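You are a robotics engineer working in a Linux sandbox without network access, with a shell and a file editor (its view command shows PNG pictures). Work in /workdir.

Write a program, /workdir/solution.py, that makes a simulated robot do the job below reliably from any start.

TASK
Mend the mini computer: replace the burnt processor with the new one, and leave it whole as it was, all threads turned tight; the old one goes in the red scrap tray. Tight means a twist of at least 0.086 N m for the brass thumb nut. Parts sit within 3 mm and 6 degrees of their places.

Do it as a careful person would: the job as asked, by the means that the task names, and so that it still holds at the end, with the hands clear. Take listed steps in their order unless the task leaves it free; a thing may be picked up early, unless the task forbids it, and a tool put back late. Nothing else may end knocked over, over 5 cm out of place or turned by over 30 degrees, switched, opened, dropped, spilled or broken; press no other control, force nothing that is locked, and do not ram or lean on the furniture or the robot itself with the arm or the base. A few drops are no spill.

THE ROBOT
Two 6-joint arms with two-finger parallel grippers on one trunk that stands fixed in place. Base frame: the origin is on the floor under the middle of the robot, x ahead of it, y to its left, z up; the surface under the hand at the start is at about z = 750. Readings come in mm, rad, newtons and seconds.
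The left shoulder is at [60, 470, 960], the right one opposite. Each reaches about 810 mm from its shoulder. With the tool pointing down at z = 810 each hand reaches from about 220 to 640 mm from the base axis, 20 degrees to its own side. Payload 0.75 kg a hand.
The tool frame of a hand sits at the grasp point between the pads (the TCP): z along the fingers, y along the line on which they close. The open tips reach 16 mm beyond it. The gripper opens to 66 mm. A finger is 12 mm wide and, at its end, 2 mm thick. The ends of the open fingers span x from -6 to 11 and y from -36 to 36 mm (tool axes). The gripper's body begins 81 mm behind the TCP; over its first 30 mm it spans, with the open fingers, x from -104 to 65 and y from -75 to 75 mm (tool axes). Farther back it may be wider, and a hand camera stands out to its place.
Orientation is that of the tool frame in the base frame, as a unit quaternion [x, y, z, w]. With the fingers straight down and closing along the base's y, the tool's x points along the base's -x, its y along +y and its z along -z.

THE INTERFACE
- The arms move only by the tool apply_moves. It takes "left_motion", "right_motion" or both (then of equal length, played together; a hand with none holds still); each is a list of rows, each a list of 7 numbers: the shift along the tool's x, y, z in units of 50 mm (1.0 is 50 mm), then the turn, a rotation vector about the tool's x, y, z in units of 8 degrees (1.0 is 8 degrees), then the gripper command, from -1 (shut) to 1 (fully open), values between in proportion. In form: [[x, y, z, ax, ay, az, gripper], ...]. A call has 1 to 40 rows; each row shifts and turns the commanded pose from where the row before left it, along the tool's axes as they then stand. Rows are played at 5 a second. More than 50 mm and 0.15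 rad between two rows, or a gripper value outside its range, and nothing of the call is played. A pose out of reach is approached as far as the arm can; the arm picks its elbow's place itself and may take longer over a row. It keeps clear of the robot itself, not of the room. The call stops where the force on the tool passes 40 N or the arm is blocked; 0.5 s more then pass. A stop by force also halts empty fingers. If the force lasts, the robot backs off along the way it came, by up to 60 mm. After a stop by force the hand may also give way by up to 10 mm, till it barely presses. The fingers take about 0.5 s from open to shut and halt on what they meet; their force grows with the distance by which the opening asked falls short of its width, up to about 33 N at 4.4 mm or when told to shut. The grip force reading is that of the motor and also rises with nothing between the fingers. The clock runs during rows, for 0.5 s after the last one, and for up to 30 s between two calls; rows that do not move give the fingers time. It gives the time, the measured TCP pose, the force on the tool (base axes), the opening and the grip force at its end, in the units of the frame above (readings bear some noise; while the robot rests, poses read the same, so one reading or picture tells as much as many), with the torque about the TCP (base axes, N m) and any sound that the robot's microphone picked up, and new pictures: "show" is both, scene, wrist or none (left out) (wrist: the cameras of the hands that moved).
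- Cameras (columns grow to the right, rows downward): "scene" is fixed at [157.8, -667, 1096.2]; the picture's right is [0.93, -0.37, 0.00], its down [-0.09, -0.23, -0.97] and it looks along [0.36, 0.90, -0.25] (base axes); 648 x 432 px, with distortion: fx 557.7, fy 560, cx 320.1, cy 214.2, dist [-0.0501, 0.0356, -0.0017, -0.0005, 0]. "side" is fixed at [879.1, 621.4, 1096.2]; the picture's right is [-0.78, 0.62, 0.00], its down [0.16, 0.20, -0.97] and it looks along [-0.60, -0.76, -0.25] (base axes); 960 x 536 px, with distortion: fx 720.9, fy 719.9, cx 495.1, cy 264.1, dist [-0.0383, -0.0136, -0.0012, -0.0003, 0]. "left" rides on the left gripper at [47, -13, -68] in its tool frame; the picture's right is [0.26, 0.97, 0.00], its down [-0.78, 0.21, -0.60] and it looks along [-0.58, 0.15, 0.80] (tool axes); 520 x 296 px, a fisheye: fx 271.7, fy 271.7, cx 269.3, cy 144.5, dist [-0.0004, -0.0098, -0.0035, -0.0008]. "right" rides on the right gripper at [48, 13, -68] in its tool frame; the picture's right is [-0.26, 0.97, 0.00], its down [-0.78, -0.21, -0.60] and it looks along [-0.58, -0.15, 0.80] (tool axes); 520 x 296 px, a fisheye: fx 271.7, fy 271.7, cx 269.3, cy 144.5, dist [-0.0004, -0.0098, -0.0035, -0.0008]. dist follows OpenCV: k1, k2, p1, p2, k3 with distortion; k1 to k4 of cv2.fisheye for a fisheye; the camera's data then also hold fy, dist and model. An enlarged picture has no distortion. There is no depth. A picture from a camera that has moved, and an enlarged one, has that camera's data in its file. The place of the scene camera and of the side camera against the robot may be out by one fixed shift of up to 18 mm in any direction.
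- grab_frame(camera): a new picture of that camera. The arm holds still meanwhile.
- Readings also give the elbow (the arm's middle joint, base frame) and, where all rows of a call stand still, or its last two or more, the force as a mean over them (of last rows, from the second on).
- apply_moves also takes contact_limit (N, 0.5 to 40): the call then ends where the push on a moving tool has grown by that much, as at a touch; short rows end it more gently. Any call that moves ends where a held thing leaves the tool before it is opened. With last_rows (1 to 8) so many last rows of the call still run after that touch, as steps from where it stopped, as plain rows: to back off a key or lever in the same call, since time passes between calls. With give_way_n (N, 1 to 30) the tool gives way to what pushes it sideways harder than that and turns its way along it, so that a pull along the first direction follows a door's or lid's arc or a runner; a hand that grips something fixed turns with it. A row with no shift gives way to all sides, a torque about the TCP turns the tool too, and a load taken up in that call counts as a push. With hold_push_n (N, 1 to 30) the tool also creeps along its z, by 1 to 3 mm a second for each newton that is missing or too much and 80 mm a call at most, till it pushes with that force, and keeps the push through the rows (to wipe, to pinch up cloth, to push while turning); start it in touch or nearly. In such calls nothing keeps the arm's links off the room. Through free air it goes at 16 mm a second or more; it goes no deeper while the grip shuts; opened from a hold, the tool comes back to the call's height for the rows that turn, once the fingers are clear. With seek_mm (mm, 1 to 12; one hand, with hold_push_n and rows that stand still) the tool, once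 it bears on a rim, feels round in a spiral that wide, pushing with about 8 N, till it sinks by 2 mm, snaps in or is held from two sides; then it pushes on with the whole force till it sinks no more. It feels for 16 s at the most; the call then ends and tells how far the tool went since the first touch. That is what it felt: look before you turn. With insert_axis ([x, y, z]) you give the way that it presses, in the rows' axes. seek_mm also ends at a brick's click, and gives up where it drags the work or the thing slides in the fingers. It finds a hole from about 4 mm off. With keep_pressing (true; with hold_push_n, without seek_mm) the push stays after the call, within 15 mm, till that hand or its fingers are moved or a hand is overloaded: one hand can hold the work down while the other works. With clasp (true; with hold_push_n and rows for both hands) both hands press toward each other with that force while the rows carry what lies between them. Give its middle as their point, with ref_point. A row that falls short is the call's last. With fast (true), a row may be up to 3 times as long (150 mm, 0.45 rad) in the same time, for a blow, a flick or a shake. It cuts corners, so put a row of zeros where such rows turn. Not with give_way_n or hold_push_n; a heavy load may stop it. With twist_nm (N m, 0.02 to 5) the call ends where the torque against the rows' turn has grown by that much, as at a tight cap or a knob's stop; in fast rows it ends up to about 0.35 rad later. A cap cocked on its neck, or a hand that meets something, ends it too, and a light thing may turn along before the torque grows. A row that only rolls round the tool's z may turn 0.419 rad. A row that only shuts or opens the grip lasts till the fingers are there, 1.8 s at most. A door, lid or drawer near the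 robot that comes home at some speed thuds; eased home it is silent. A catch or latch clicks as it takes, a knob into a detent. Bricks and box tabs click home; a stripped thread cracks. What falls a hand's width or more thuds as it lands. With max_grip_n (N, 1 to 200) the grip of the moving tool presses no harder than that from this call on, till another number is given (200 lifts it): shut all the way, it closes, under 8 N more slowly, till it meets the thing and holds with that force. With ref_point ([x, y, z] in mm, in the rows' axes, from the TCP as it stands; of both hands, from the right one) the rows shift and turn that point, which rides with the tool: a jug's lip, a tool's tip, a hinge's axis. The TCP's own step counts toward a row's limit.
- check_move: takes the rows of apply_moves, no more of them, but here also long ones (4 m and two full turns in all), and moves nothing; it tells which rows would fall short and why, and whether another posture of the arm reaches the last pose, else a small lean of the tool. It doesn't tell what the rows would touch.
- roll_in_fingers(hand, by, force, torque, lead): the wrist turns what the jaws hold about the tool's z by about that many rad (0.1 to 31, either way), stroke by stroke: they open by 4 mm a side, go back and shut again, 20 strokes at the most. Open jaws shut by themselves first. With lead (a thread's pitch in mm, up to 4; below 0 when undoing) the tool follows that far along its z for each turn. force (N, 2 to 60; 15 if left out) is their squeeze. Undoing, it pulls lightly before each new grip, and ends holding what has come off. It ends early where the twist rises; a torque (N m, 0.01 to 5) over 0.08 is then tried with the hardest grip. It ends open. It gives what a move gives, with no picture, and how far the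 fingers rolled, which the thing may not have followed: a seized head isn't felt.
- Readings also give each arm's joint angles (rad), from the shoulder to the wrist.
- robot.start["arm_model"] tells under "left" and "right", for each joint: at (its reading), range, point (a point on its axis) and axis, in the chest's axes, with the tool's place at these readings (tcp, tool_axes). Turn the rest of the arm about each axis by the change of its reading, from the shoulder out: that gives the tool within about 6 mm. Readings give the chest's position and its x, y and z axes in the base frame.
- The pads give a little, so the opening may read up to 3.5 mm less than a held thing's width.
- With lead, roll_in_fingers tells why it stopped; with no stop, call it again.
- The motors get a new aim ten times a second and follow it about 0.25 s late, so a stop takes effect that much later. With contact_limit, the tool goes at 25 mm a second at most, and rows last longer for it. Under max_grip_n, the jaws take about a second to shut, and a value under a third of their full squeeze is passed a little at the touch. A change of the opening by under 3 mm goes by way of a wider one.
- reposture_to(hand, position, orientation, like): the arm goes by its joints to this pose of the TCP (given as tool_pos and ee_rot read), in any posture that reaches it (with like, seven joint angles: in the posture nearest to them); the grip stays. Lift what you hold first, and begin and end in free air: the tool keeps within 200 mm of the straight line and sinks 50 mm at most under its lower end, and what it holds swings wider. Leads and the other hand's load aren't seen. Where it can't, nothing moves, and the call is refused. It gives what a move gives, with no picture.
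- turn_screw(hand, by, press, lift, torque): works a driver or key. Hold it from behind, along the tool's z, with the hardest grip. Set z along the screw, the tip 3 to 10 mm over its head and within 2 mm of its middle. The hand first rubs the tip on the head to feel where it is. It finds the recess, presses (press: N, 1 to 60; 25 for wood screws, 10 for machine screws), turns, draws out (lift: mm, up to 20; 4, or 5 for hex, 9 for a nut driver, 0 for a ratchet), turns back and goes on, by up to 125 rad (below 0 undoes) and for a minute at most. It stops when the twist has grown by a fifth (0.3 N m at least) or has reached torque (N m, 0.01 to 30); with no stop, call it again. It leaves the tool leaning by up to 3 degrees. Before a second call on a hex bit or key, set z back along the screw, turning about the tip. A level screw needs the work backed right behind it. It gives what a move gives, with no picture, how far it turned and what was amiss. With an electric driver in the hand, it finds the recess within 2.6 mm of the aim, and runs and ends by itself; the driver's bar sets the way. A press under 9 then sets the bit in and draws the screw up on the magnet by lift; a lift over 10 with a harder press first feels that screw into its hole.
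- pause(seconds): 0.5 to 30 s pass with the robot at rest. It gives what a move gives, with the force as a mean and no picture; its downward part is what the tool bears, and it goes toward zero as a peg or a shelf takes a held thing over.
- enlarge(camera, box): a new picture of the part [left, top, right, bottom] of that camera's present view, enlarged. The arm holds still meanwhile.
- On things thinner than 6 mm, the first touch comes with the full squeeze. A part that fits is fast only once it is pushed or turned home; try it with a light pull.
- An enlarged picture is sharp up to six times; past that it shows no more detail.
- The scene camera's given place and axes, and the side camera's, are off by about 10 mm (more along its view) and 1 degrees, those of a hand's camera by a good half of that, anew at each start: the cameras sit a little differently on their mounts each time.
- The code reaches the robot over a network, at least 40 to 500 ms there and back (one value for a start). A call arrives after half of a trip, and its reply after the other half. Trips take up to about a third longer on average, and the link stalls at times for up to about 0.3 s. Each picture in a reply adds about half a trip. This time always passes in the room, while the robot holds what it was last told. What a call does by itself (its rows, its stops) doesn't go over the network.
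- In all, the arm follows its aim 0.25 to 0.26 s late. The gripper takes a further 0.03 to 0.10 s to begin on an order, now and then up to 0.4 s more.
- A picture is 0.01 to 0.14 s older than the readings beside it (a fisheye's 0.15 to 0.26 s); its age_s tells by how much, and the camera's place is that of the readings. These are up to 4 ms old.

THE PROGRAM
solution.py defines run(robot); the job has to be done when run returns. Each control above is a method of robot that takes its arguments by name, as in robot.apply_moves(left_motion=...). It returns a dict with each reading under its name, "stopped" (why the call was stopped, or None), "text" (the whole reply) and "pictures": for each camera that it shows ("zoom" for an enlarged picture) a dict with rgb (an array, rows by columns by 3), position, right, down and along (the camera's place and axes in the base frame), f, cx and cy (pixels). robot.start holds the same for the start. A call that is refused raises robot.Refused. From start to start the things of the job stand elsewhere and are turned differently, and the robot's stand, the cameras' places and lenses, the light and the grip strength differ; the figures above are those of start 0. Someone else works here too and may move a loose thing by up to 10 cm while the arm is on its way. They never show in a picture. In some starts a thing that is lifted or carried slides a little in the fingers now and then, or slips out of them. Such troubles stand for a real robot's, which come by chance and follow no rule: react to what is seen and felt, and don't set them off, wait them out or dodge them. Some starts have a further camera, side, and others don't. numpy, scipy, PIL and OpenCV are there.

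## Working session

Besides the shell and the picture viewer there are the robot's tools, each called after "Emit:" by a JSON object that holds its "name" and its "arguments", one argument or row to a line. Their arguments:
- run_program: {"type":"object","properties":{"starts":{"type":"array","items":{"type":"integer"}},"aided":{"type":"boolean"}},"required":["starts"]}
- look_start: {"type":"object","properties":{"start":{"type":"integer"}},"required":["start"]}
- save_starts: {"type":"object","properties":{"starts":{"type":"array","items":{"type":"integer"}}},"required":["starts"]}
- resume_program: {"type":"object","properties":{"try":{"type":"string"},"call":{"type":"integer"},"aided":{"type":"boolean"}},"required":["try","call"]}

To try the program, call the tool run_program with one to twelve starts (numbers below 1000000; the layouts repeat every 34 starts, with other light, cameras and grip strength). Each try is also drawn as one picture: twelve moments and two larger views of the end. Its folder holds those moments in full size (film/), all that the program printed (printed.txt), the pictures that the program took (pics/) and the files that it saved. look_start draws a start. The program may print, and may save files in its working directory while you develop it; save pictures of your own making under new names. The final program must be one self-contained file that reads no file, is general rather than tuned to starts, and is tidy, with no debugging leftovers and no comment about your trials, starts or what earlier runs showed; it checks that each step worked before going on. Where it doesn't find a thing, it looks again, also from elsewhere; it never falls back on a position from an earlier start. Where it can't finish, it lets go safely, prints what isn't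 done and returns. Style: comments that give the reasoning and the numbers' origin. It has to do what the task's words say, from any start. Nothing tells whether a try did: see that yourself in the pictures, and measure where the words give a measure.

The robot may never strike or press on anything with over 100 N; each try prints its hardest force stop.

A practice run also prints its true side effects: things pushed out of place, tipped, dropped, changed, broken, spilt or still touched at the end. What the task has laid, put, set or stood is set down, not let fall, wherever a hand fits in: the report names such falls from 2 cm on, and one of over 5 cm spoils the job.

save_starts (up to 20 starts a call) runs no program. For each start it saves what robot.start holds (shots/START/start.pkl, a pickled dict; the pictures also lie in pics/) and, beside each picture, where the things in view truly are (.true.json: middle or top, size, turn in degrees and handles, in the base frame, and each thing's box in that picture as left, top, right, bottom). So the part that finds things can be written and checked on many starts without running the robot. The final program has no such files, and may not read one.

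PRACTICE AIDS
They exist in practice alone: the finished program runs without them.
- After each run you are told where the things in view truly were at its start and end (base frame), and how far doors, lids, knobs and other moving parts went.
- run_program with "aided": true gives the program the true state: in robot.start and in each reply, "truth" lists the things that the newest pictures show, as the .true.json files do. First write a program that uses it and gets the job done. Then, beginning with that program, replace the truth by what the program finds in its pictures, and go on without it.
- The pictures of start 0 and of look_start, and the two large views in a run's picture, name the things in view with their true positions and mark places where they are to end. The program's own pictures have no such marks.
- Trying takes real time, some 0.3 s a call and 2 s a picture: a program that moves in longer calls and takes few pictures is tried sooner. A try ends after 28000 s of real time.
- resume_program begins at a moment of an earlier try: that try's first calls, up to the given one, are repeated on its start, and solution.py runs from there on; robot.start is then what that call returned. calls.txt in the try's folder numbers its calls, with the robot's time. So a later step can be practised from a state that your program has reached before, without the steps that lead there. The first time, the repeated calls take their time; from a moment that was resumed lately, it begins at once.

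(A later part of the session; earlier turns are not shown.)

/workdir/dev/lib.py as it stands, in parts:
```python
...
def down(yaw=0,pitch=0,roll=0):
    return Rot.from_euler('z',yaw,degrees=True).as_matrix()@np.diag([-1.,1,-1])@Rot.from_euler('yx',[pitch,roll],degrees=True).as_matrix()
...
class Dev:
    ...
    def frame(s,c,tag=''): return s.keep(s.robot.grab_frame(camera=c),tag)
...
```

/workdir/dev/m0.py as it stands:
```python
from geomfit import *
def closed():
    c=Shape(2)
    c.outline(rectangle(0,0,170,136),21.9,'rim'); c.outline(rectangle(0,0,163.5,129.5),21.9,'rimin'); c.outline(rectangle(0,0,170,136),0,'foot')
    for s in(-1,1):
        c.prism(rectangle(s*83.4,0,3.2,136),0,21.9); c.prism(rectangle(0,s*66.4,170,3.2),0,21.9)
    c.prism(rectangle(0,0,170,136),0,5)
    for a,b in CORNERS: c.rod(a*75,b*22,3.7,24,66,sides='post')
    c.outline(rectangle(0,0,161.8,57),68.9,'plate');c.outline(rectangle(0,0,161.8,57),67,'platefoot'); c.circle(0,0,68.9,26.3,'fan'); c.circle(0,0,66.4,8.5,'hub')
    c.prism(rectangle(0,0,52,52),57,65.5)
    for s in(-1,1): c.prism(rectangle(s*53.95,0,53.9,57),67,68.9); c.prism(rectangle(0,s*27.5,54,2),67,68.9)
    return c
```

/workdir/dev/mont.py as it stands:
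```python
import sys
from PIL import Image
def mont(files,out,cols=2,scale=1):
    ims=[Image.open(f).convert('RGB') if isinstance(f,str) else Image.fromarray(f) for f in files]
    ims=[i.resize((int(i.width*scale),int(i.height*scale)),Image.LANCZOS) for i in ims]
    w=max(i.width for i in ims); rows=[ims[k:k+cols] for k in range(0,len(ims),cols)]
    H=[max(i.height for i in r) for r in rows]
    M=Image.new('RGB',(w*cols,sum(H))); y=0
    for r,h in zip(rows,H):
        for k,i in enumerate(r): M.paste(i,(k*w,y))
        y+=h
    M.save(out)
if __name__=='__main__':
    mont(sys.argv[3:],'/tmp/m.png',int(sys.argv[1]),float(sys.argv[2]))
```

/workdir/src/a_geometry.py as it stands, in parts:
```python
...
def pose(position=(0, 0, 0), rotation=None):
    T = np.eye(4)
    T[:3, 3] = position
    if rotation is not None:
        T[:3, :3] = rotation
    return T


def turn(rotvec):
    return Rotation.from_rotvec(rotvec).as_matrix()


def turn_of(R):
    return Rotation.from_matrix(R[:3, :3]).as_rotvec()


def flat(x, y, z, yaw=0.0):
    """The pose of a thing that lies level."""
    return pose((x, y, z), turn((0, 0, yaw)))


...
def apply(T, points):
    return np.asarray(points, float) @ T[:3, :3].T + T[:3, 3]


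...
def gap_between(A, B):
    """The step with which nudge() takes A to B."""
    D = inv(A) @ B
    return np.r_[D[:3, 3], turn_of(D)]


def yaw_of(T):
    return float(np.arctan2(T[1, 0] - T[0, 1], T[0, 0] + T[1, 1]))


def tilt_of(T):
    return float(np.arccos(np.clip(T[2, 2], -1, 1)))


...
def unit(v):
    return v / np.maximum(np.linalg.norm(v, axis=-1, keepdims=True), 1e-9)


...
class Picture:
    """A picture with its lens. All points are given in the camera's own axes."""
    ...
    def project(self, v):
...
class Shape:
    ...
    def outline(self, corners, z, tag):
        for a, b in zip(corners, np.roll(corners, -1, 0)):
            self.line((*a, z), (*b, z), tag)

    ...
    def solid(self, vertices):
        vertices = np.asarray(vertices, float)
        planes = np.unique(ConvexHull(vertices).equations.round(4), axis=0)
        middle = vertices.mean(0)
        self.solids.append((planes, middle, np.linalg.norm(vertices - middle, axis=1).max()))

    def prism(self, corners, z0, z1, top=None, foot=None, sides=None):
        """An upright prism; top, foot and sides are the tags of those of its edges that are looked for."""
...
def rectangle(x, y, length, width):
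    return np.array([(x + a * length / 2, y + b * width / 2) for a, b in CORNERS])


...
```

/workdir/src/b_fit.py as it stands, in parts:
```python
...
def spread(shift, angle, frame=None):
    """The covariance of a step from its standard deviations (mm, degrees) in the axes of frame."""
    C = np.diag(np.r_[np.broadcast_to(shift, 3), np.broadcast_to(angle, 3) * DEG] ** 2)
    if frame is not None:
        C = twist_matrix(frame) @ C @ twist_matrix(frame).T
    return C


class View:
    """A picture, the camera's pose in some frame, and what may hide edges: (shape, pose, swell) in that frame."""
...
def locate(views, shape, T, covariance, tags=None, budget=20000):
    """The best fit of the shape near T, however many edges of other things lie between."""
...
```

```bash
cd /workdir && cat > src/d_arm.py <<'E'


# ----------------------------------------------------------------------------
# The arms
# ----------------------------------------------------------------------------

FULL_OPENING = 66.0
MOVING_JOINTS = [0, 1, 3, 4, 5, 6]      # the third of the seven readings belongs to no joint
STRAIGHT_ELBOW = 0.2                    # the elbow's reading with the arm stretched out


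class Trouble(Exception):
    """A step didn't work out."""


def pointing_down(position, yaw=0.0, pitch=0.0):
    """A tool pose with the fingers down. The camera looks toward the bearing yaw, with pitch more steeply."""
    return pose(position, turn((0, 0, yaw)) @ np.diag([-1.0, 1.0, -1.0]) @ turn((0, pitch, 0)))


def between(A, B, share):
    """The pose on the straight way from A to B."""
    return pose(A[:3, 3] + share * (B[:3, 3] - A[:3, 3]), A[:3, :3] @ turn(share * turn_of(inv(A) @ B)))


def raised(T, height):
    return pose((0, 0, height)) @ T


class Chain:
    """The joints of one arm, from robot.start["arm_model"]."""

    def __init__(self, model, chest):
        self.zero = np.array(model["at"])[MOVING_JOINTS]
        self.limits = np.array(model["range"])[MOVING_JOINTS]
        self.points = np.array(model["point"])[MOVING_JOINTS] + chest
        self.axes = unit(np.array(model["axis"])[MOVING_JOINTS])
        self.tool = pose(np.array(model["tcp"]) + chest, turn(turn_of(np.array(model["tool_axes"]).T)))
        self.shoulder = self.points[1]

    def forward(self, q):
        """The tool's pose, and its rates (shift, turn; base axes) with each joint."""
        M, axes, points = np.eye(4), [], []
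        for axis, point, R in zip(self.axes, self.points, turn(self.axes * (q - self.zero)[:, None])):
            axes.append(M[:3, :3] @ axis)
            points.append(apply(M, point))
            M = M @ pose(point - R @ point, R)
        T = M @ self.tool
        return T, np.vstack([np.cross(axes, T[:3, 3] - np.array(points)).T, np.transpose(axes)])

    def solve(self, T, q):
        """The joint angles near q that give the tool pose T, or None."""
        weight = np.array([1, 1, 1, 200, 200, 200.0])
        q = np.array(q, float)
        for _ in range(60):
            now, J = self.forward(q)
            error = np.r_[T[:3, 3] - now[:3, 3], turn_of(T[:3, :3] @ now[:3, :3].T)] * weight
            if np.linalg.norm(error) < 0.01:
                return q
            J = J * weight[:, None]
            step = np.linalg.solve(J.T @ J + 4 * np.eye(6), J.T @ error)
            q += step * min(1, 0.3 / np.abs(step).max())
            q[2] = max(q[2], STRAIGHT_ELBOW + 0.02)
        return None


class Arm:
    """One arm, moved in true poses: the joints' zero errors and their friction are allowed for here.

    A joint comes to rest short of its aim by sag + band when it went up, by sag - band when it went down.
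    Both are learnt from the readings as the arm moves, and added to the rows.
    """

    def __init__(self, robot, side):
        self.robot, self.side = robot, side
        start = robot.start
        self.chain = Chain(start["arm_model"][side], np.array(start["chest position"]))
        self.offsets = np.zeros(6)
        self.opening = FULL_OPENING
        self.take(start)
        self.aim, self.heading = self.q.copy(), np.zeros(6)
        self.lag = np.c_[np.zeros(6), np.array([3, 12, 4, 4, 4, 3]) * 1e-3]
        self.lag_covariance = np.array([np.diag([s, b]) ** 2 for s, b in zip((2, 8, 5, 4, 4, 4), (1, 5, 2, 1, 1, 1))]) * 1e-6
        self.lens = Picture(start["pictures"][side])
        self.told_eye = inv(self.read_pose) @ self.lens.told_pose
        self.eye = self.told_eye

    def take(self, reply):
        """Keeps the readings of a reply."""
        side = self.side
        self.reply = reply
        self.read_pose = pose(reply[side + "_tool_pos"], Rotation.from_quat(reply[side + "_ee_rot"]).as_matrix())
        self.q = np.array(reply[side + "_joint angles"])[MOVING_JOINTS]
        self.gap = reply[side + "_finger_gap"]
        return reply

    @property
    def tool(self):
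        return self.chain.forward(self.q + self.offsets)[0]

    @property
    def camera(self):
        return self.tool @ self.eye

    def joints_for(self, T, near=None):
        """The readings at which the tool is truly at T, or None where the arm can't get there with room to spare."""
        q = self.chain.solve(T, (self.q if near is None else near) + self.offsets)
        if q is None:
            return None
        q = q - self.offsets
        inside = np.all((q > self.chain.limits[:, 0] + 0.04) & (q < self.chain.limits[:, 1] - 0.04))
        return q if inside and q[2] > STRAIGHT_ELBOW + 0.12 else None

    def line(self, goals, speed):
        """Joint readings, one set a row, along straight lines through the goals; speed in mm a second."""
        T, path = self.tool, [self.q]
        for goal in goals:
            step = gap_between(T, goal)
            count = int(np.ceil(max(np.linalg.norm(step[:3]) / (speed / 5), np.linalg.norm(step[3:]) / 0.12, 1e-6)))
            for k in range(count):
                path.append(self.joints_for(between(T, goal, (k + 1) / count), path[-1]))
                if path[-1] is None:
                    raise Trouble(f"the {self.side} arm can't reach {goal[:3, 3].round()}")
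            T = goal
        return path[1:]

    def follow(self, path, rest=1, **options):
        """Plays a path of joint readings. Returns why the arm was stopped, or None."""
        aims, place, heading = [self.aim], self.q.copy(), self.heading.copy()
        moved = np.zeros(6, bool)
        for q in path:
            going = np.abs(q - place) > 0.0007          # half a step of the joints' encoders
            fresh = np.where(going, np.sign(q - place), heading)
            lag = self.lag[:, 0] + self.lag[:, 1] * fresh
            if np.any((fresh != heading)[:3]) and len(path) > 1 and len(aims) == 1:
                aims.append(np.where(fresh != heading, place + lag, aims[-1]))      # take up the slack first
            heading, moved, place = fresh, moved | going, np.where(going, q, place)
            aims.append(np.where(going, q + lag, aims[-1]))
        before = self.q
        stopped = self.play([self.chain.forward(aim)[0] for aim in aims], rest, **options)
        self.aim, self.heading = aims[-1], heading
        if stopped:
            self.lose_aim()
        else:
            self.learn(moved, np.abs(self.q - before))
        return stopped

    def play(self, poses, rest, **options):
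        rows = []
        for A, B in zip(poses, poses[1:]):
            step = gap_between(A, B)
            count = int(np.ceil(max(np.linalg.norm(step[:3]) / 48, np.linalg.norm(step[3:]) / 0.145, 1e-6)))
            for k in range(count):
                rows.append(self.row(gap_between(between(A, B, k / count), between(A, B, (k + 1) / count))))
        rows += [self.row()] * rest
        for first in range(0, len(rows), 40):
            reply = self.take(self.robot.apply_moves(**{self.side + "_motion": rows[first:first + 40]}, **options))
            if reply["stopped"] or "out of reach" in reply["text"]:
                return reply["stopped"] or "out of reach"
        return None

    def row(self, step=np.zeros(6)):
        return [float(x) for x in (*step[:3] / 50, *step[3:] / (8 * DEG), 2 * self.opening / FULL_OPENING - 1)]

    def learn(self, moved, travel):
        """A Kalman step for the sag and the band of each joint that moved."""
        for j in range(6):
            P = self.lag_covariance[j]
            P += np.diag([0.0007 ** 2 + (0.02 * travel[1:3].sum() * (j in (1, 2))) ** 2, (0.003 * travel[j]) ** 2])
            if moved[j]:
                h = np.array([1, self.heading[j]])
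                gain = P @ h / (h @ P @ h + 0.002 ** 2)
                self.lag[j] += gain * (self.aim[j] - self.q[j] - h @ self.lag[j])
                P -= np.outer(gain, h @ P)
        self.lag[:, 1] = np.clip(self.lag[:, 1], 0.001, 0.03)

    def lose_aim(self):
        """After a call that moved the arm by itself, its aim is known only to lie near where it stands."""
        self.aim, self.heading = self.q + self.lag[:, 0], np.zeros(6)
        self.lag_covariance[:, 0, 0] += 0.006 ** 2

    def move(self, *goals, speed=150, **options):
        stopped = self.follow(self.line(goals, speed), **options)
        if stopped:
            raise Trouble(f"the {self.side} arm was stopped: {stopped}")

    def grip(self, opening, **options):
        self.opening = float(np.clip(opening, 0, FULL_OPENING))
        self.take(self.robot.apply_moves(**{self.side + "_motion": [self.row()]}, **options))
E
cat > src/c_models.py <<'E'


# ----------------------------------------------------------------------------
# The shapes of the fingers and of the parts, measured in enlarged pictures (mm)
# ----------------------------------------------------------------------------

TIP = 16.0              # the fingers' ends lie this far beyond the TCP
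TIP_X = 2.8             # and their middle this far off the wrist's axis


def fingers(opening):
    """The two fingers, in the tool frame. Each is a hollow wedge that grows wider and thicker toward the hand."""
    shape = Shape(1.0)
    for side in (-1, 1):
        def corner(back, near, outer):
            x = 5 + 0.195 * back if near else -5 - 0.364 * back
            y = 1.8 + 0.444 * back if outer else -0.07 + 0.103 * back
            return np.array([TIP_X + x, side * (opening / 2 + y), TIP - back])

        shape.solid([corner(back, near, outer) for back in (0, 70) for near in (0, 1) for outer in (0, 1)])
        shape.solid([corner(back, 1, outer) + (x, 0, 0) for back, x in ((40, 0), (50, 9), (75, 12), (75, -9))
                     for outer in (0, 1)])
        shape.line(corner(0, 0, 0), corner(0, 1, 0), "finger")
        shape.line(corner(0, 0, 0), corner(45, 0, 0), "finger")
        shape.line(corner(0, 1, 1), corner(36, 1, 1), "finger")
        apex = np.array([TIP_X - 1.27, corner(17.7, 0, 0)[1] - 0.01 * side, TIP - 17.7])
        for near in (0, 1):
            shape.line(apex, apex + corner(25, near, 0) - corner(0, near, 0), "hollow")
    return shape
E
cat > dev/x.py <<'E'
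"""exploration harness: everything of src + helpers"""
from v import *
from m0 import closed
import os,json
LOG=open('log.txt','a') if os.path.basename(os.path.dirname(os.getcwd()))=='runs' else sys.stdout
def log(*a): print(*a,file=LOG,flush=True)
class Rec:
    """robot proxy that counts calls, keeps pictures"""
    def __init__(s,robot): s.robot=robot; s.start=robot.start; s.n=0; s.Refused=robot.Refused; s.truth=robot.start.get('truth')
    def __getattr__(s,name):
        f=getattr(s.robot,name)
        def call(**k):
            r=f(**k); s.n+=1
            if r.get('truth'): s.truth=r['truth']
            extra=[l for l in r['text'].split('\n') if not l.startswith(('time_s','left_','right_','chest','left joints','right joints'))]
            if extra and name!='enlarge': log('  #',s.n,name,{a:b for a,b in k.items() if 'motion' not in a},extra)
            return r
        return call
def state(a,tag='',goal=None):
    r=a.reply; h=a.side; T=a.tool
    e='' if goal is None else 'err %s %s'%(T[:3,3]-goal[:3,3],turn_of(T[:3,:3]@goal[:3,:3].T)/DEG)
    log(a.robot.n,tag,'t',r['time_s'],T[:3,3],e,'F',r[h+'_force'],r[h+'_torque'],'gap',a.gap,r[h+'_grasp_force'])
def zoom(a,point=None,half=120,box=None,tag='z'):
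    if box is None:
        u=a.lens.project(apply(inv(a.camera),point)); hx,hy=np.broadcast_to(half,2)
        u=np.clip(u,[hx,hy],[520-hx,296-hy]); box=[u[0]-hx,u[1]-hy,u[0]+hx,u[1]+hy]
    d=a.robot.enlarge(camera=a.side,box=[int(b) for b in box])['pictures']['zoom']
    pickle.dump(dict(pic=d,tool=a.tool,eye=a.eye,q=a.q,opening=a.opening,gap=a.gap,truth=a.robot.truth),open('%03d_%s.pkl'%(a.robot.n,tag),'wb'))
    return Picture(d)
def save(robot,**k):
    for v in k.values():
        if isinstance(v,Arm): v.robot=None
    pickle.dump((robot.n,k),open('state_%03d.pkl'%robot.n,'wb'))
    for v in k.values():
        if isinstance(v,Arm): v.robot=robot
    log('saved at call',robot.n)
def load(robot,f):
    robot.n,k=pickle.load(open(f,'rb'))
    for v in k.values():
        if isinstance(v,Arm): v.robot=robot
    return k
def calibrate(a,views):
    from scipy.optimize import least_squares
    C0=a.chain.forward(views[0][0]+a.offsets)[0]@views[0][1]; x0=np.r_[a.offsets,C0[:2,3],750,yaw_of(C0)]
    def res(x):
        C=flat(*x[6:]); R=[x[:6]/(3*DEG),[(x[8]-750)/2]]
        for q,Tto in views: R.append(gap_between(a.chain.forward(q+x[:6])[0],C@inv(Tto))/np.r_[1,1,1,.25*DEG,.25*DEG,.25*DEG])
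        return np.concatenate(R)
    r=least_squares(res,x0,x_scale='jac'); a.offsets=r.x[:6]; log('offsets',a.offsets/DEG,'rms',r.fun[7:].std(),r.x[6:])
    return flat(*r.x[6:])
def look(a,shape,T,cov,point=None,half=120,tag='z',hiders=(),pic=None,tags=None):
    pic=pic or zoom(a,T[:3,3] if point is None else point,half,tag=tag)
    v=View(pic,a.camera,[(fingers(a.gap),a.tool,1.0)]+list(hiders))
    f=locate([v],shape,T,cov,tags); g=gap_between(T,f.T)
    log(a.robot.n,'look',tag,'%.2f'%f.score,f.count,g[:3],g[3:]/DEG,'tilt %.2f'%(tilt_of(f.T)/DEG))
    return f,pic
def shot(f):
    d=pickle.load(open(f,'rb')); d['picture']=Picture(d['pic']); d['camera']=d['tool']@d['eye']; return d
E
cat > solution.py <<'E'
import sys; sys.path.insert(0,'/workdir/dev')
from x import *
def run(robot):
    robot=Rec(robot)
    L,R=Arm(robot,'left'),Arm(robot,'right')
    T={t['name']:t for t in robot.start['truth']}; t=T['opened mini computer']
    C=flat(*t['centre'][:2],750,t['yaw']*DEG)
    R.move(pointing_down([330,-330,1000]))
    L.grip(50); pic=zoom(L,box=[120,10,420,296],tag='fingers')
    f=locate([View(pic,L.eye)],fingers(50),np.eye(4),spread([6,6,11],.6,L.eye)); L.eye=inv(f.T)@L.eye; log('eye',f.score,gap_between(L.told_eye,L.eye))
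    L.grip(66); sh=closed(); views=[]; cov=spread([15,15,8],[2,2,4])
    for k,(off,yaw) in enumerate([((-70,40,960),-30),((-40,-30,900),20),((20,90,920),-100),((-120,90,880),-45),((0,0,880),-87)]):
        g=pointing_down(np.r_[C[:2,3]+off[:2],off[2]],yaw*DEG); L.move(g); state(L,'view',g)
        f,_=look(L,sh,C,cov,apply(C,[0,0,40]),130); views.append((L.q,inv(L.tool)@f.T)); C=calibrate(L,views); cov=spread([8,8,5],[1.5,1.5,2])
    yaw=yaw_of(C)
    for z in (110,90):
      for i in range(4):
        g=C@pointing_down([0,0,z]); L.move(g,speed=60); state(L,'hover',g)
        f,_=look(L,sh,C,spread(2,.7),apply(C,[20,0,60]),140); C=flat(*f.T[:3,3],yaw_of(f.T)); log('   rel',(inv(f.T)@L.tool)[:3,3],gap_between(f.T@pointing_down([0,0,z]),L.tool)[3:]/DEG)
    save(robot,L=L,R=R,C=C)
    g=C@pointing_down([0,0,77]); L.move(g,speed=30); state(L,'down',g)
    L.grip(0); state(L,'shut'); zoom(L,apply(C,[20,0,60]),140,tag='held')
    for z in (83,95,120):
        g=C@pointing_down([0,0,z]); L.move(g,speed=20); state(L,'up',g); zoom(L,apply(C,[20,0,60]),140,tag='held')
    save(robot,L=L,R=R,C=C)
    log(L.lag*1e3)
E
```

```text
(no output)
```

Emit:
{"name": "run_program", "arguments": {
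  "starts": [13],
  "aided": true
}}

```text
start 13: the program ran to its end; ended at 44 s after 39 calls; force stops 0; side effects: mc fan is still touched; picture: runs/009_start13/film.png
truly, at the start (base frame, mm): opened mini computer middle [374.0, 102.0, 787.0], turned -87.0 degrees; new processor middle [400.0, 277.0, 764.0], turned -118.0 degrees; finned heat sink middle [374.0, 102.0, 786.0], turned -87.0 degrees; blue clamp bar middle [374.0, 102.0, 800.0], turned -87.0 degrees; fan bracket middle [374.0, 102.0, 814.0], turned -87.0 degrees; red scrap tray top [378.0, -58.0, 754.0], turned -179.0 degrees; red scrap tray middle [378.0, -58.0, 761.0], turned -179.0 degrees; chip rest middle [400.0, 277.0, 756.0], turned -118.0 degrees; kitchen scale tare button middle [584.0, -190.0, 769.0], slid to -0.0 (shut 0.0, open 2.0); microfibre cloth middle [613.0, 138.0, 753.0]; kitchen scale middle [670.0, -135.0, 759.0], turned -90.0 degrees
truly, at the end (base frame, mm): opened mini computer middle [374.0, 102.0, 787.0], turned -87.0 degrees; new processor middle [400.0, 277.0, 764.0], turned -118.0 degrees; finned heat sink middle [374.0, 102.0, 786.0], turned -87.0 degrees; blue clamp bar middle [374.0, 102.0, 800.0], turned -87.0 degrees; brass thumb nut middle [371.0, 148.0, 809.0], turned -87.0 degrees; brass thumb nut middle [377.0, 56.0, 809.0], turned -87.0 degrees; fan bracket middle [375.0, 102.0, 858.0], turned -87.0 degrees; red scrap tray top [378.0, -58.0, 754.0], turned -179.0 degrees; red scrap tray middle [378.0, -58.0, 761.0], turned -179.0 degrees; chip rest middle [400.0, 277.0, 756.0], turned -118.0 degrees; microfibre cloth middle [613.0, 138.0, 753.0]; kitchen scale tare button middle [584.0, -190.0, 769.0], slid to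 -0.0 (shut 0.0, open 2.0); kitchen scale middle [670.0, -135.0, 759.0], turned -90.0 degrees; steel screw dish middle [750.0, 200.0, 765.0], turned -90.0 degrees; laptop bottom cover middle [610.0, 443.0, 752.0], turned -95.0 degrees
truly, parts that move: kitchen scale tare button slides from 0 (shut) to 2 (open) mm: -0 at the start, -0 to -0 on the way, -0 at the end
```

```bash
cd /workdir && cat runs/009_start13/log.txt; ls runs/009_start13/pics; cd runs/009_start13/pics; python ../../../dev/mont.py 3 1 $(ls *.png | tail -6)
```

```text
eye 0.851268894249658 [-0.8   3.26 -1.36 -0.01  0.   -0.  ]
5 view t 7.9 [306.06 141.46 959.55] err [ 2.06 -0.54 -0.45] [ 0.39  0.13 -0.01] F [1.2, -0.6, 4.6] [0.23, 0.21, 0.04] gap 65.8 0.1
6 look z 0.88 933 [-15.77   5.     0.51] [0.14 2.6  0.73] tilt 2.60
offsets [-0.    0.48 -0.34  1.59 -2.22 -0.01] rms 0.0341687131917486 [379.84  98.41 750.17  -1.5 ]
7 view t 11.2 [338.29  70.17 898.44] err [-1.55  1.76 -1.56] [ 0.28 -0.2  -0.23] F [-8.1, 12.2, -1.7] [-0.27, -0.25, -0.06] gap 65.8 0.0
8 look z 0.83 767 [ 0.49 -0.99  0.03] [ 0.16 -0.19  0.07] tilt 0.25
offsets [-0.    0.34 -0.14  1.63 -2.15 -1.  ] rms 0.21935083346589193 [378.34  98.28 750.2   -1.51]
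9 view t 16.6 [398.05 186.36 919.42] err [-0.29 -1.92 -0.58] [-0.42  0.52  0.49] F [9.1, -7.5, -2.1] [-0.2, -0.25, 0.01] gap 65.8 0.0
10 look z 0.91 948 [ 0.51  0.05 -0.31] [ 0.07  0.18 -0.07] tilt 0.20
offsets [ 0.    0.59 -0.53  1.69 -2.03 -1.35] rms 0.25699057753128907 [378.91  96.53 750.23  -1.52]
11 view t 20.1 [259.11 185.76 881.25] err [ 0.2  -0.77  1.25] [-0.48 -0.38 -0.15] F [6.3, -9.2, -1.5] [0.24, 0.26, 0.07] gap 65.8 0.0
12 look z 0.82 1078 [-0.68  0.16 -0.51] [-0.05  0.04  0.04] tilt 0.07
offsets [-0.    0.71 -0.72  1.68 -1.98 -1.46] rms 0.2390262775778077 [379.35  96.01 750.17  -1.52]
13 view t 23.6 [376.35  96.71 879.19] err [-3.    0.7  -0.81] [ 0.55  0.25 -0.19] F [-9.4, 10.4, -1.4] [-0.3, -0.15, 0.01] gap 65.8 0.1
14 look z 0.94 507 [-0.27  0.09 -0.28] [0.02 0.22 0.06] tilt 0.22
offsets [ 0.    0.68 -0.69  1.71 -2.01 -1.51] rms 0.25972347027775916 [379.25  95.9  750.19  -1.52]
15 hover t 25.9 [380.19  95.89 860.05] err [ 0.94 -0.01 -0.14] [-0.01  0.16  0.12] F [1.2, -0.8, 4.3] [0.33, 0.18, 0.0] gap 65.8 0.0
16 look z 0.93 488 [-0.17 -0.55 -0.78] [-0.04  0.2   0.06] tilt 0.20
   rel [ -0.16   1.4  110.64] [ 0.12 -0.2  -0.06]
17 hover t 27.2 [378.97  96.37 857.08] err [ 0.28  0.33 -2.33] [0.1  0.12 0.13] F [9.9, -10.8, -2.3] [0.17, 0.24, 0.02] gap 65.8 0.2
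18 look z 0.89 475 [-0.24  0.33  0.56] [-0.01  0.2   0.05] tilt 0.20
   rel [ -0.44  -0.07 107.1 ] [ 0.1  -0.09 -0.08]
19 hover t 28.4 [380.29  95.12 860.39] err [ 1.27 -1.18  0.42] [ 0.05  0.   -0.05] F [-0.8, 0.7, -7.0] [-0.32, -0.17, 0.05] gap 65.8 0.1
20 look z 0.93 488 [ 0.26  0.11 -0.17] [0.02 0.14 0.06] tilt 0.15
   rel [  0.71   1.13 110.59] [ 0.02 -0.1   0.11]
21 hover t 29.7 [380.54  95.38 860.64] err [ 1.4  -0.66  0.84] [-0.19 -0.34 -0.16] F [11.1, -12.5, -1.8] [0.2, 0.32, 0.0] gap 65.8 0.1
22 look z 0.93 486 [0.11 0.27 0.38] [ 0.06  0.12 -0.08] tilt 0.13
   rel [  0.4    1.21 110.46] [-0.27 -0.32  0.07]
23 hover t 31.4 [378.75  95.95 838.14] err [-0.67  0.01 -2.04] [0.59 0.33 0.03] F [0.4, 0.7, 4.4] [0.26, 0.24, -0.02] gap 65.8 0.1
24 look z 0.89 431 [-0.42 -0.86 -0.79] [-0.05  0.25  0.06] tilt 0.26
   rel [-0.01  0.11 88.76] [0.25 0.36 0.03]
25 hover t 32.7 [381.25  96.74 839.57] err [2.7  0.42 0.18] [ 0.14  0.16 -0.01] F [10.6, -13.7, -3.4] [0.32, 0.16, -0.01] gap 65.8 0.0
26 look z 0.90 433 [0.14 0.77 0.35] [ 0.04  0.16 -0.02] tilt 0.16
   rel [-0.67  2.01 89.82] [ 0.19 -0.01 -0.01]
27 hover t 34.0 [379.16  94.64 840.55] err [-0.16 -1.58  0.81] [ 0.06  0.08 -0.28] F [10.1, -11.0, -5.6] [0.08, -0.02, -0.04] gap 65.8 0.0
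28 look z 0.89 434 [ 0.58 -0.45  0.14] [ 0.06  0.16 -0.14] tilt 0.17
   rel [ 0.74  0.31 90.68] [ 0.14 -0.1   0.14]
29 hover t 35.3 [378.02  95.5  840.21] err [-0.88 -0.12  0.34] [-0.13 -0.14  0.52] F [11.2, -12.4, -2.9] [0.21, 0.26, 0.01] gap 65.8 0.0
30 look z 0.90 433 [-0.48  0.22  0.09] [0.04 0.14 0.18] tilt 0.14
   rel [ 0.34 -1.04 90.25] [-0.1  -0.27 -0.34]
saved at call 30
31 down t 37.2 [378.65  97.03 825.71] err [-0.44  0.92 -1.25] [ 0.05  0.01 -0.  ] F [0.5, -0.3, 3.8] [0.22, 0.28, 0.08] gap 65.8 0.1
32 shut t 38.7 [378.65  97.03 825.71]  F [-1.7, 1.5, 5.7] [-0.02, 0.16, 0.0] gap 56.1 32.9
  # 34 apply_moves {} ['heard: pop']
34 up t 40.2 [379.22  96.08 832.26] err [ 0.13 -0.02 -0.7 ] [-0.12 -0.07  0.31] F [2.5, -2.6, -6.3] [-0.04, 0.02, 0.05] gap 56.1 33.5
36 up t 41.9 [378.75  96.91 844.68] err [-0.34  0.8  -0.29] [-0.09 -0.11  0.11] F [0.7, 0.0, -6.9] [-0.3, -0.16, 0.05] gap 56.1 33.0
38 up t 44.3 [379.06  96.55 868.48] err [-0.03  0.45 -1.48] [ 0.05  0.   -0.23] F [1.9, -2.7, -7.1] [-0.27, -0.2, 0.06] gap 56.1 33.3
saved at call 39
[[  1.05   2.66]
 [-10.36  14.15]
 [  4.55   8.63]
 [ -0.06   1.3 ]
 [ -5.43   4.55]
 [ -0.04   5.05]]
000_left.json
000_left.png
000_right.json
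000_right.png
000_scene.json
000_scene.png
000_side.json
000_side.png
003_zoom.json
003_zoom.png
007_zoom.json
007_zoom.png
010_zoom.json
010_zoom.png
013_zoom.json
013_zoom.png
015_zoom.json
015_zoom.png
018_zoom.json
018_zoom.png
020_zoom.json
020_zoom.png
022_zoom.json
022_zoom.png
024_zoom.json
024_zoom.png
027_zoom.json
027_zoom.png
029_zoom.json
029_zoom.png
031_zoom.json
031_zoom.png
033_zoom.json
033_zoom.png
036_zoom.json
036_zoom.png
039_zoom.json
039_zoom.png
041_zoom.json
041_zoom.png
044_zoom.json
044_zoom.png
046_zoom.json
046_zoom.png
```

View /tmp/m.png

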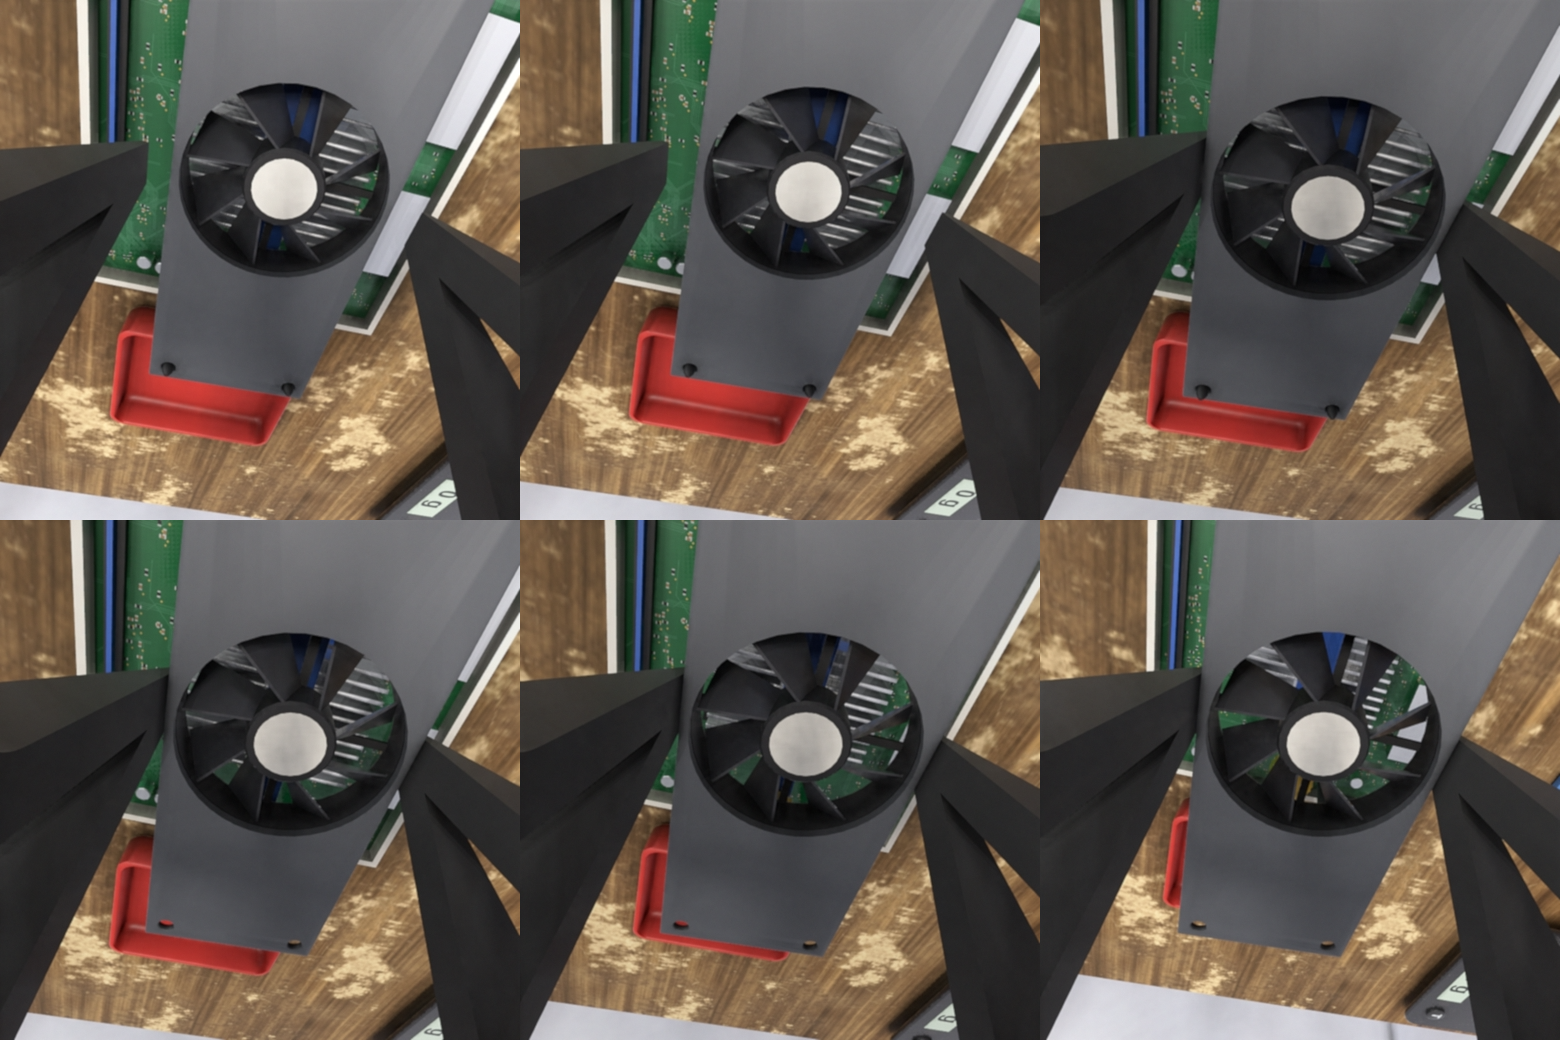

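```bash
cd /workdir && cat dev/top.py
python dev/top.py 13 19 31 9 2>&1 | tail -3
```

```text
import sys; sys.path.insert(0,'/workdir/dev')
from lib import *
import cv2
from mont import mont
def proj(p,P):
    T=campose(p); v=(P-T[:3,3])@T[:3,:3]
    if p.get('model')=='fisheye':
        r=np.hypot(v[...,0],v[...,1]); th=np.arctan2(r,v[...,2]); k=p['dist']; t2=th*th
        s=th*(1+t2*(k[0]+t2*(k[1]+t2*(k[2]+t2*k[3]))))/np.maximum(r,1e-9); x,y=v[...,0]*s,v[...,1]*s; bad=th>1.3
    else:
        x,y=v[...,0]/v[...,2],v[...,1]/v[...,2]; bad=(v[...,2]<=0)
        if 'dist' in p:
            k=p['dist']; r2=x*x+y*y; s=1+k[0]*r2+k[1]*r2*r2; bad|=r2>1
            x,y=x*s+2*k[2]*x*y+k[3]*(r2+2*x*x),y*s+k[2]*(r2+2*y*y)+2*k[3]*x*y
    u=np.stack([x*p['f']+p['cx'],y*p.get('fy',p['f'])+p['cy']],-1); u[bad]=-99
    return u
def top(p,z=750,res=2.5,x=(180,780),y=(-420,580)):
    X,Y=np.meshgrid(np.arange(x[1],x[0],-res),np.arange(y[1],y[0],-res),indexing='ij')
    u=proj(p,np.stack([X,Y,np.full_like(X,z)],-1)).astype(np.float32)
    return cv2.remap(p['rgb'],u[...,0],u[...,1],cv2.INTER_LINEAR)
if __name__=='__main__':
    ims=[]
    for i in range(int(sys.argv[1]),int(sys.argv[2])):
        s=pickle.load(open(f'/workdir/shots/{i}/start.pkl','rb')); P=s['pictures']
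        c=sorted(['scene','side'],key=lambda c:-P[c]['position'][2])
        a,b=top(P[c[0]]),top(P[c[1]]); m=a.sum(2)==0; a[m]=b[m]
        for sy in (470,-470): cv2.circle(a,(int((580-sy)/2.5),int((780-60)/2.5)),int(590/2.5),(255,255,0),1)
        cv2.putText(a,str(i),(5,20),0,.7,(0,255,255),2); ims.append(a)
    mont(ims,'/tmp/m.png',4)
```

View /tmp/m.png

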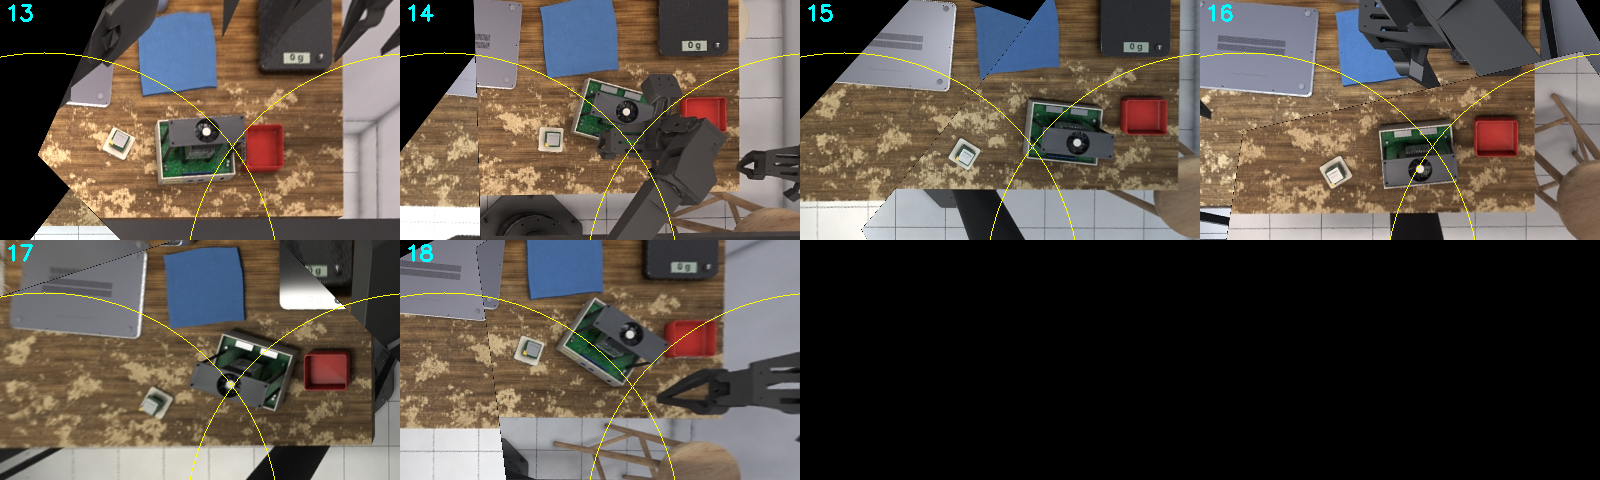

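```bash
cd /workdir && cat > solution.py <<'E'
import sys; sys.path.insert(0,'/workdir/dev')
from x import *
from m0 import case
def run(robot):
    robot=Rec(robot); k=load(robot,'/workdir/runs/009_start13/state_039.pkl'); L,R,C=k['L'],k['R'],k['C']
    P=flat(400,530,750,0)
    L.move(C@pointing_down([0,0,125]),P@pointing_down([0,0,100]),P@pointing_down([0,0,35])); state(L,'over'); zoom(L,box=[120,10,420,296],tag='park')
    for z in (26,22,18,14):
        g=P@pointing_down([0,0,z]); L.move(g,speed=20); state(L,'lower',g)
    L.grip(66); state(L,'open')
    L.move(P@pointing_down([0,0,60]),speed=60);zoom(L,apply(P,[0,0,10]),140,tag='parked')
    L.move(P@pointing_down([-40,0,130]));zoom(L,apply(P,[0,0,10]),140,tag='parked')
    sh=case()
    for k,(off,yaw,pitch) in enumerate([((-70,40,900),-30,0),((-40,-20,860),20,0),((20,70,870),-100,0),((-110,10,830),0,-15),((0,0,850),-87,0),((0,110,820),-87,-20),((-30,-30,900),45,15)]):
        g=pointing_down(np.r_[C[:2,3]+off[:2],off[2]],yaw*DEG,pitch*DEG); L.move(g); state(L,'view',g)
        f,_=look(L,sh,C,spread(2,1),apply(C,[0,0,40]),130,tag='stack')
        zoom(L,apply(C,[-46,0,58]),45,tag='nut')
    save(robot,L=L,R=R,C=C)
E
cat >> dev/m0.py <<'E'
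def case():
    c=Shape(2)
    c.outline(rectangle(0,0,170,136),21.9,'rim'); c.outline(rectangle(0,0,163.5,129.5),21.9,'rimin'); c.outline(rectangle(0,0,170,136),0,'foot')
    for s in(-1,1):
        c.prism(rectangle(s*83.4,0,3.2,136),0,21.9); c.prism(rectangle(0,s*66.4,170,3.2),0,21.9)
    c.prism(rectangle(0,0,170,136),0,5)
    for a,b in CORNERS: c.rod(a*75,b*22,3.7,24,66,sides='post')
    return c
E
```

```text
(no output)
```

Emit:
{"name": "resume_program", "arguments": {
  "try": "009_start13",
  "call": 39,
  "aided": true
}}

```text
start 13: the program ran to its end; ended at 89 s after 32 calls; force stops 0; side effects: none; picture: runs/010_start13/film.png
truly, at the start (base frame, mm): opened mini computer middle [374.0, 102.0, 787.0], turned -87.0 degrees; new processor middle [400.0, 277.0, 764.0], turned -118.0 degrees; finned heat sink middle [374.0, 102.0, 786.0], turned -87.0 degrees; blue clamp bar middle [374.0, 102.0, 800.0], turned -87.0 degrees; fan bracket middle [374.0, 102.0, 814.0], turned -87.0 degrees; red scrap tray top [378.0, -58.0, 754.0], turned -179.0 degrees; red scrap tray middle [378.0, -58.0, 761.0], turned -179.0 degrees; chip rest middle [400.0, 277.0, 756.0], turned -118.0 degrees; kitchen scale tare button middle [584.0, -190.0, 769.0], slid to -0.0 (shut 0.0, open 2.0); microfibre cloth middle [613.0, 138.0, 753.0]; kitchen scale middle [670.0, -135.0, 759.0], turned -90.0 degrees
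truly, at the end (base frame, mm): opened mini computer middle [374.0, 102.0, 787.0], turned -87.0 degrees; new processor middle [400.0, 277.0, 764.0], turned -118.0 degrees; finned heat sink middle [374.0, 102.0, 786.0], turned -87.0 degrees; blue clamp bar middle [374.0, 102.0, 800.0], turned -87.0 degrees; brass thumb nut middle [371.0, 148.0, 809.0], turned -87.0 degrees; brass thumb nut middle [377.0, 56.0, 809.0], turned -87.0 degrees; fan bracket middle [392.0, 532.0, 757.0], turned 0.0 degrees; red scrap tray top [378.0, -58.0, 754.0], turned -179.0 degrees; red scrap tray middle [378.0, -58.0, 761.0], turned -179.0 degrees; chip rest middle [400.0, 277.0, 756.0], turned -118.0 degrees; microfibre cloth middle [613.0, 138.0, 753.0]; kitchen scale tare button middle [584.0, -190.0, 769.0], slid to -0.0 (shut 0.0, open 2.0); kitchen scale middle [670.0, -135.0, 759.0], turned -90.0 degrees; steel screw dish middle [750.0, 200.0, 765.0], turned -90.0 degrees
truly, parts that move: kitchen scale tare button slides from 0 (shut) to 2 (open) mm: -0 at the start, -0 to -0 on the way, -0 at the end
```

```bash
cd /workdir/runs/010_start13 && cat log.txt; ls *.pkl; python - <<'E'
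import sys; sys.path.insert(0,'/workdir/dev')
from x import *
fs=sorted(glob.glob('0*_stack.pkl'))[:6]+sorted(glob.glob('0*_nut.pkl'))[2:5]
mont([shot(f)['picture'].rgb for f in fs],'/tmp/m.png',3)
E
```

```text
40 over t 48.7 [397.55 525.92 782.17]  F [2.0, 1.4, 4.2] [0.01, 0.35, -0.07] gap 56.2 32.9
42 lower t 50.3 [404.15 527.6  776.44] err [ 4.15 -2.4   0.44] [-0.5  -0.35 -0.04] F [-7.4, -3.1, 3.8] [-0.09, 0.32, 0.1] gap 56.2 32.3
43 lower t 51.7 [401.28 528.9  773.43] err [ 1.28 -1.1   1.43] [-0.39 -0.33  0.28] F [3.5, 0.0, 4.2] [-0.1, 0.38, 0.02] gap 56.2 32.7
44 lower t 52.9 [401.28 528.11 769.45] err [ 1.28 -1.89  1.45] [-0.03 -0.27 -0.57] F [0.7, 1.7, 12.3] [-0.12, 0.56, 0.13] gap 56.2 33.1
45 lower t 54.3 [401.87 528.21 769.45] err [ 1.87 -1.79  5.45] [ 0.   -0.44 -0.57] F [-5.1, -1.3, 24.1] [-0.16, 0.51, 0.01] gap 56.2 33.2
46 open t 56.3 [401.64 528.41 769.45]  F [-0.2, 0.3, 0.3] [0.07, -0.14, -0.08] gap 65.9 0.1
51 view t 63.8 [309.1  139.84 898.72] err [ 0.01  3.73 -1.28] [ 0.97 -0.41  0.44] F [-7.1, 9.6, -1.9] [-0.27, -0.26, -0.06] gap 65.9 0.0
52 look stack 0.92 624 [0.35 0.49 0.54] [-0.04 -0.09 -0.  ] tilt 0.10
54 view t 66.6 [342.09  77.64 858.35] err [ 3.    1.53 -1.65] [ 0.45 -0.64 -0.02] F [-7.5, 10.5, -1.0] [-0.26, -0.22, -0.05] gap 65.9 0.0
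55 look stack 0.88 475 [-0.54 -0.19 -0.77] [-0.02 -0.05 -0.14] tilt 0.05
57 view t 71.8 [402.65 163.82 873.59] err [ 3.56 -2.29  3.59] [-0.15 -0.49  0.61] F [11.3, -9.2, -3.6] [-0.27, -0.2, 0.06] gap 65.9 0.1
58 look stack 0.91 742 [-0.44 -0.02 -0.36] [ 0.09  0.25 -0.13] tilt 0.26
60 view t 76.5 [270.91 107.99 831.23] err [1.82 1.88 1.23] [ 0.04 -0.55  0.24] F [-4.2, 9.1, 1.3] [-0.32, 0.05, -0.04] gap 65.9 0.0
61 look stack 0.86 490 [ 0.98 -0.55  0.34] [-0.1  -0.22 -0.28] tilt 0.24
63 view t 80.6 [380.79  97.73 848.76] err [ 1.7   1.62 -1.24] [ 0.38 -0.12  0.57] F [-10.0, 10.3, -0.2] [-0.24, -0.3, -0.04] gap 65.9 0.0
64 look stack 0.88 343 [ 0.1   0.01 -0.06] [ 0.01  0.17 -0.01] tilt 0.17
66 view t 82.9 [381.44 206.12 822.66] err [2.35 0.01 2.66] [-0.15 -0.37 -0.21] F [10.4, -6.2, -5.0] [0.15, 0.29, -0.21] gap 65.9 0.1
67 look stack 0.87 669 [-0.32  0.26  0.02] [-0.09  0.2   0.07] tilt 0.22
69 view t 88.5 [348.9   68.98 896.06] err [-0.19  2.87 -3.94] [0.76 0.45 0.38] F [-10.0, 11.3, -1.7] [-0.17, -0.3, 0.04] gap 65.9 0.0
70 look stack 0.94 563 [-0.52 -0.38 -0.58] [-0.2  -0.3  -0.04] tilt 0.36
saved at call 71
041_park.pkl
048_parked.pkl
050_parked.pkl
052_stack.pkl
053_nut.pkl
055_stack.pkl
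056_nut.pkl
058_stack.pkl
059_nut.pkl
061_stack.pkl
062_nut.pkl
064_stack.pkl
065_nut.pkl
067_stack.pkl
068_nut.pkl
070_stack.pkl
071_nut.pkl
state_071.pkl
```

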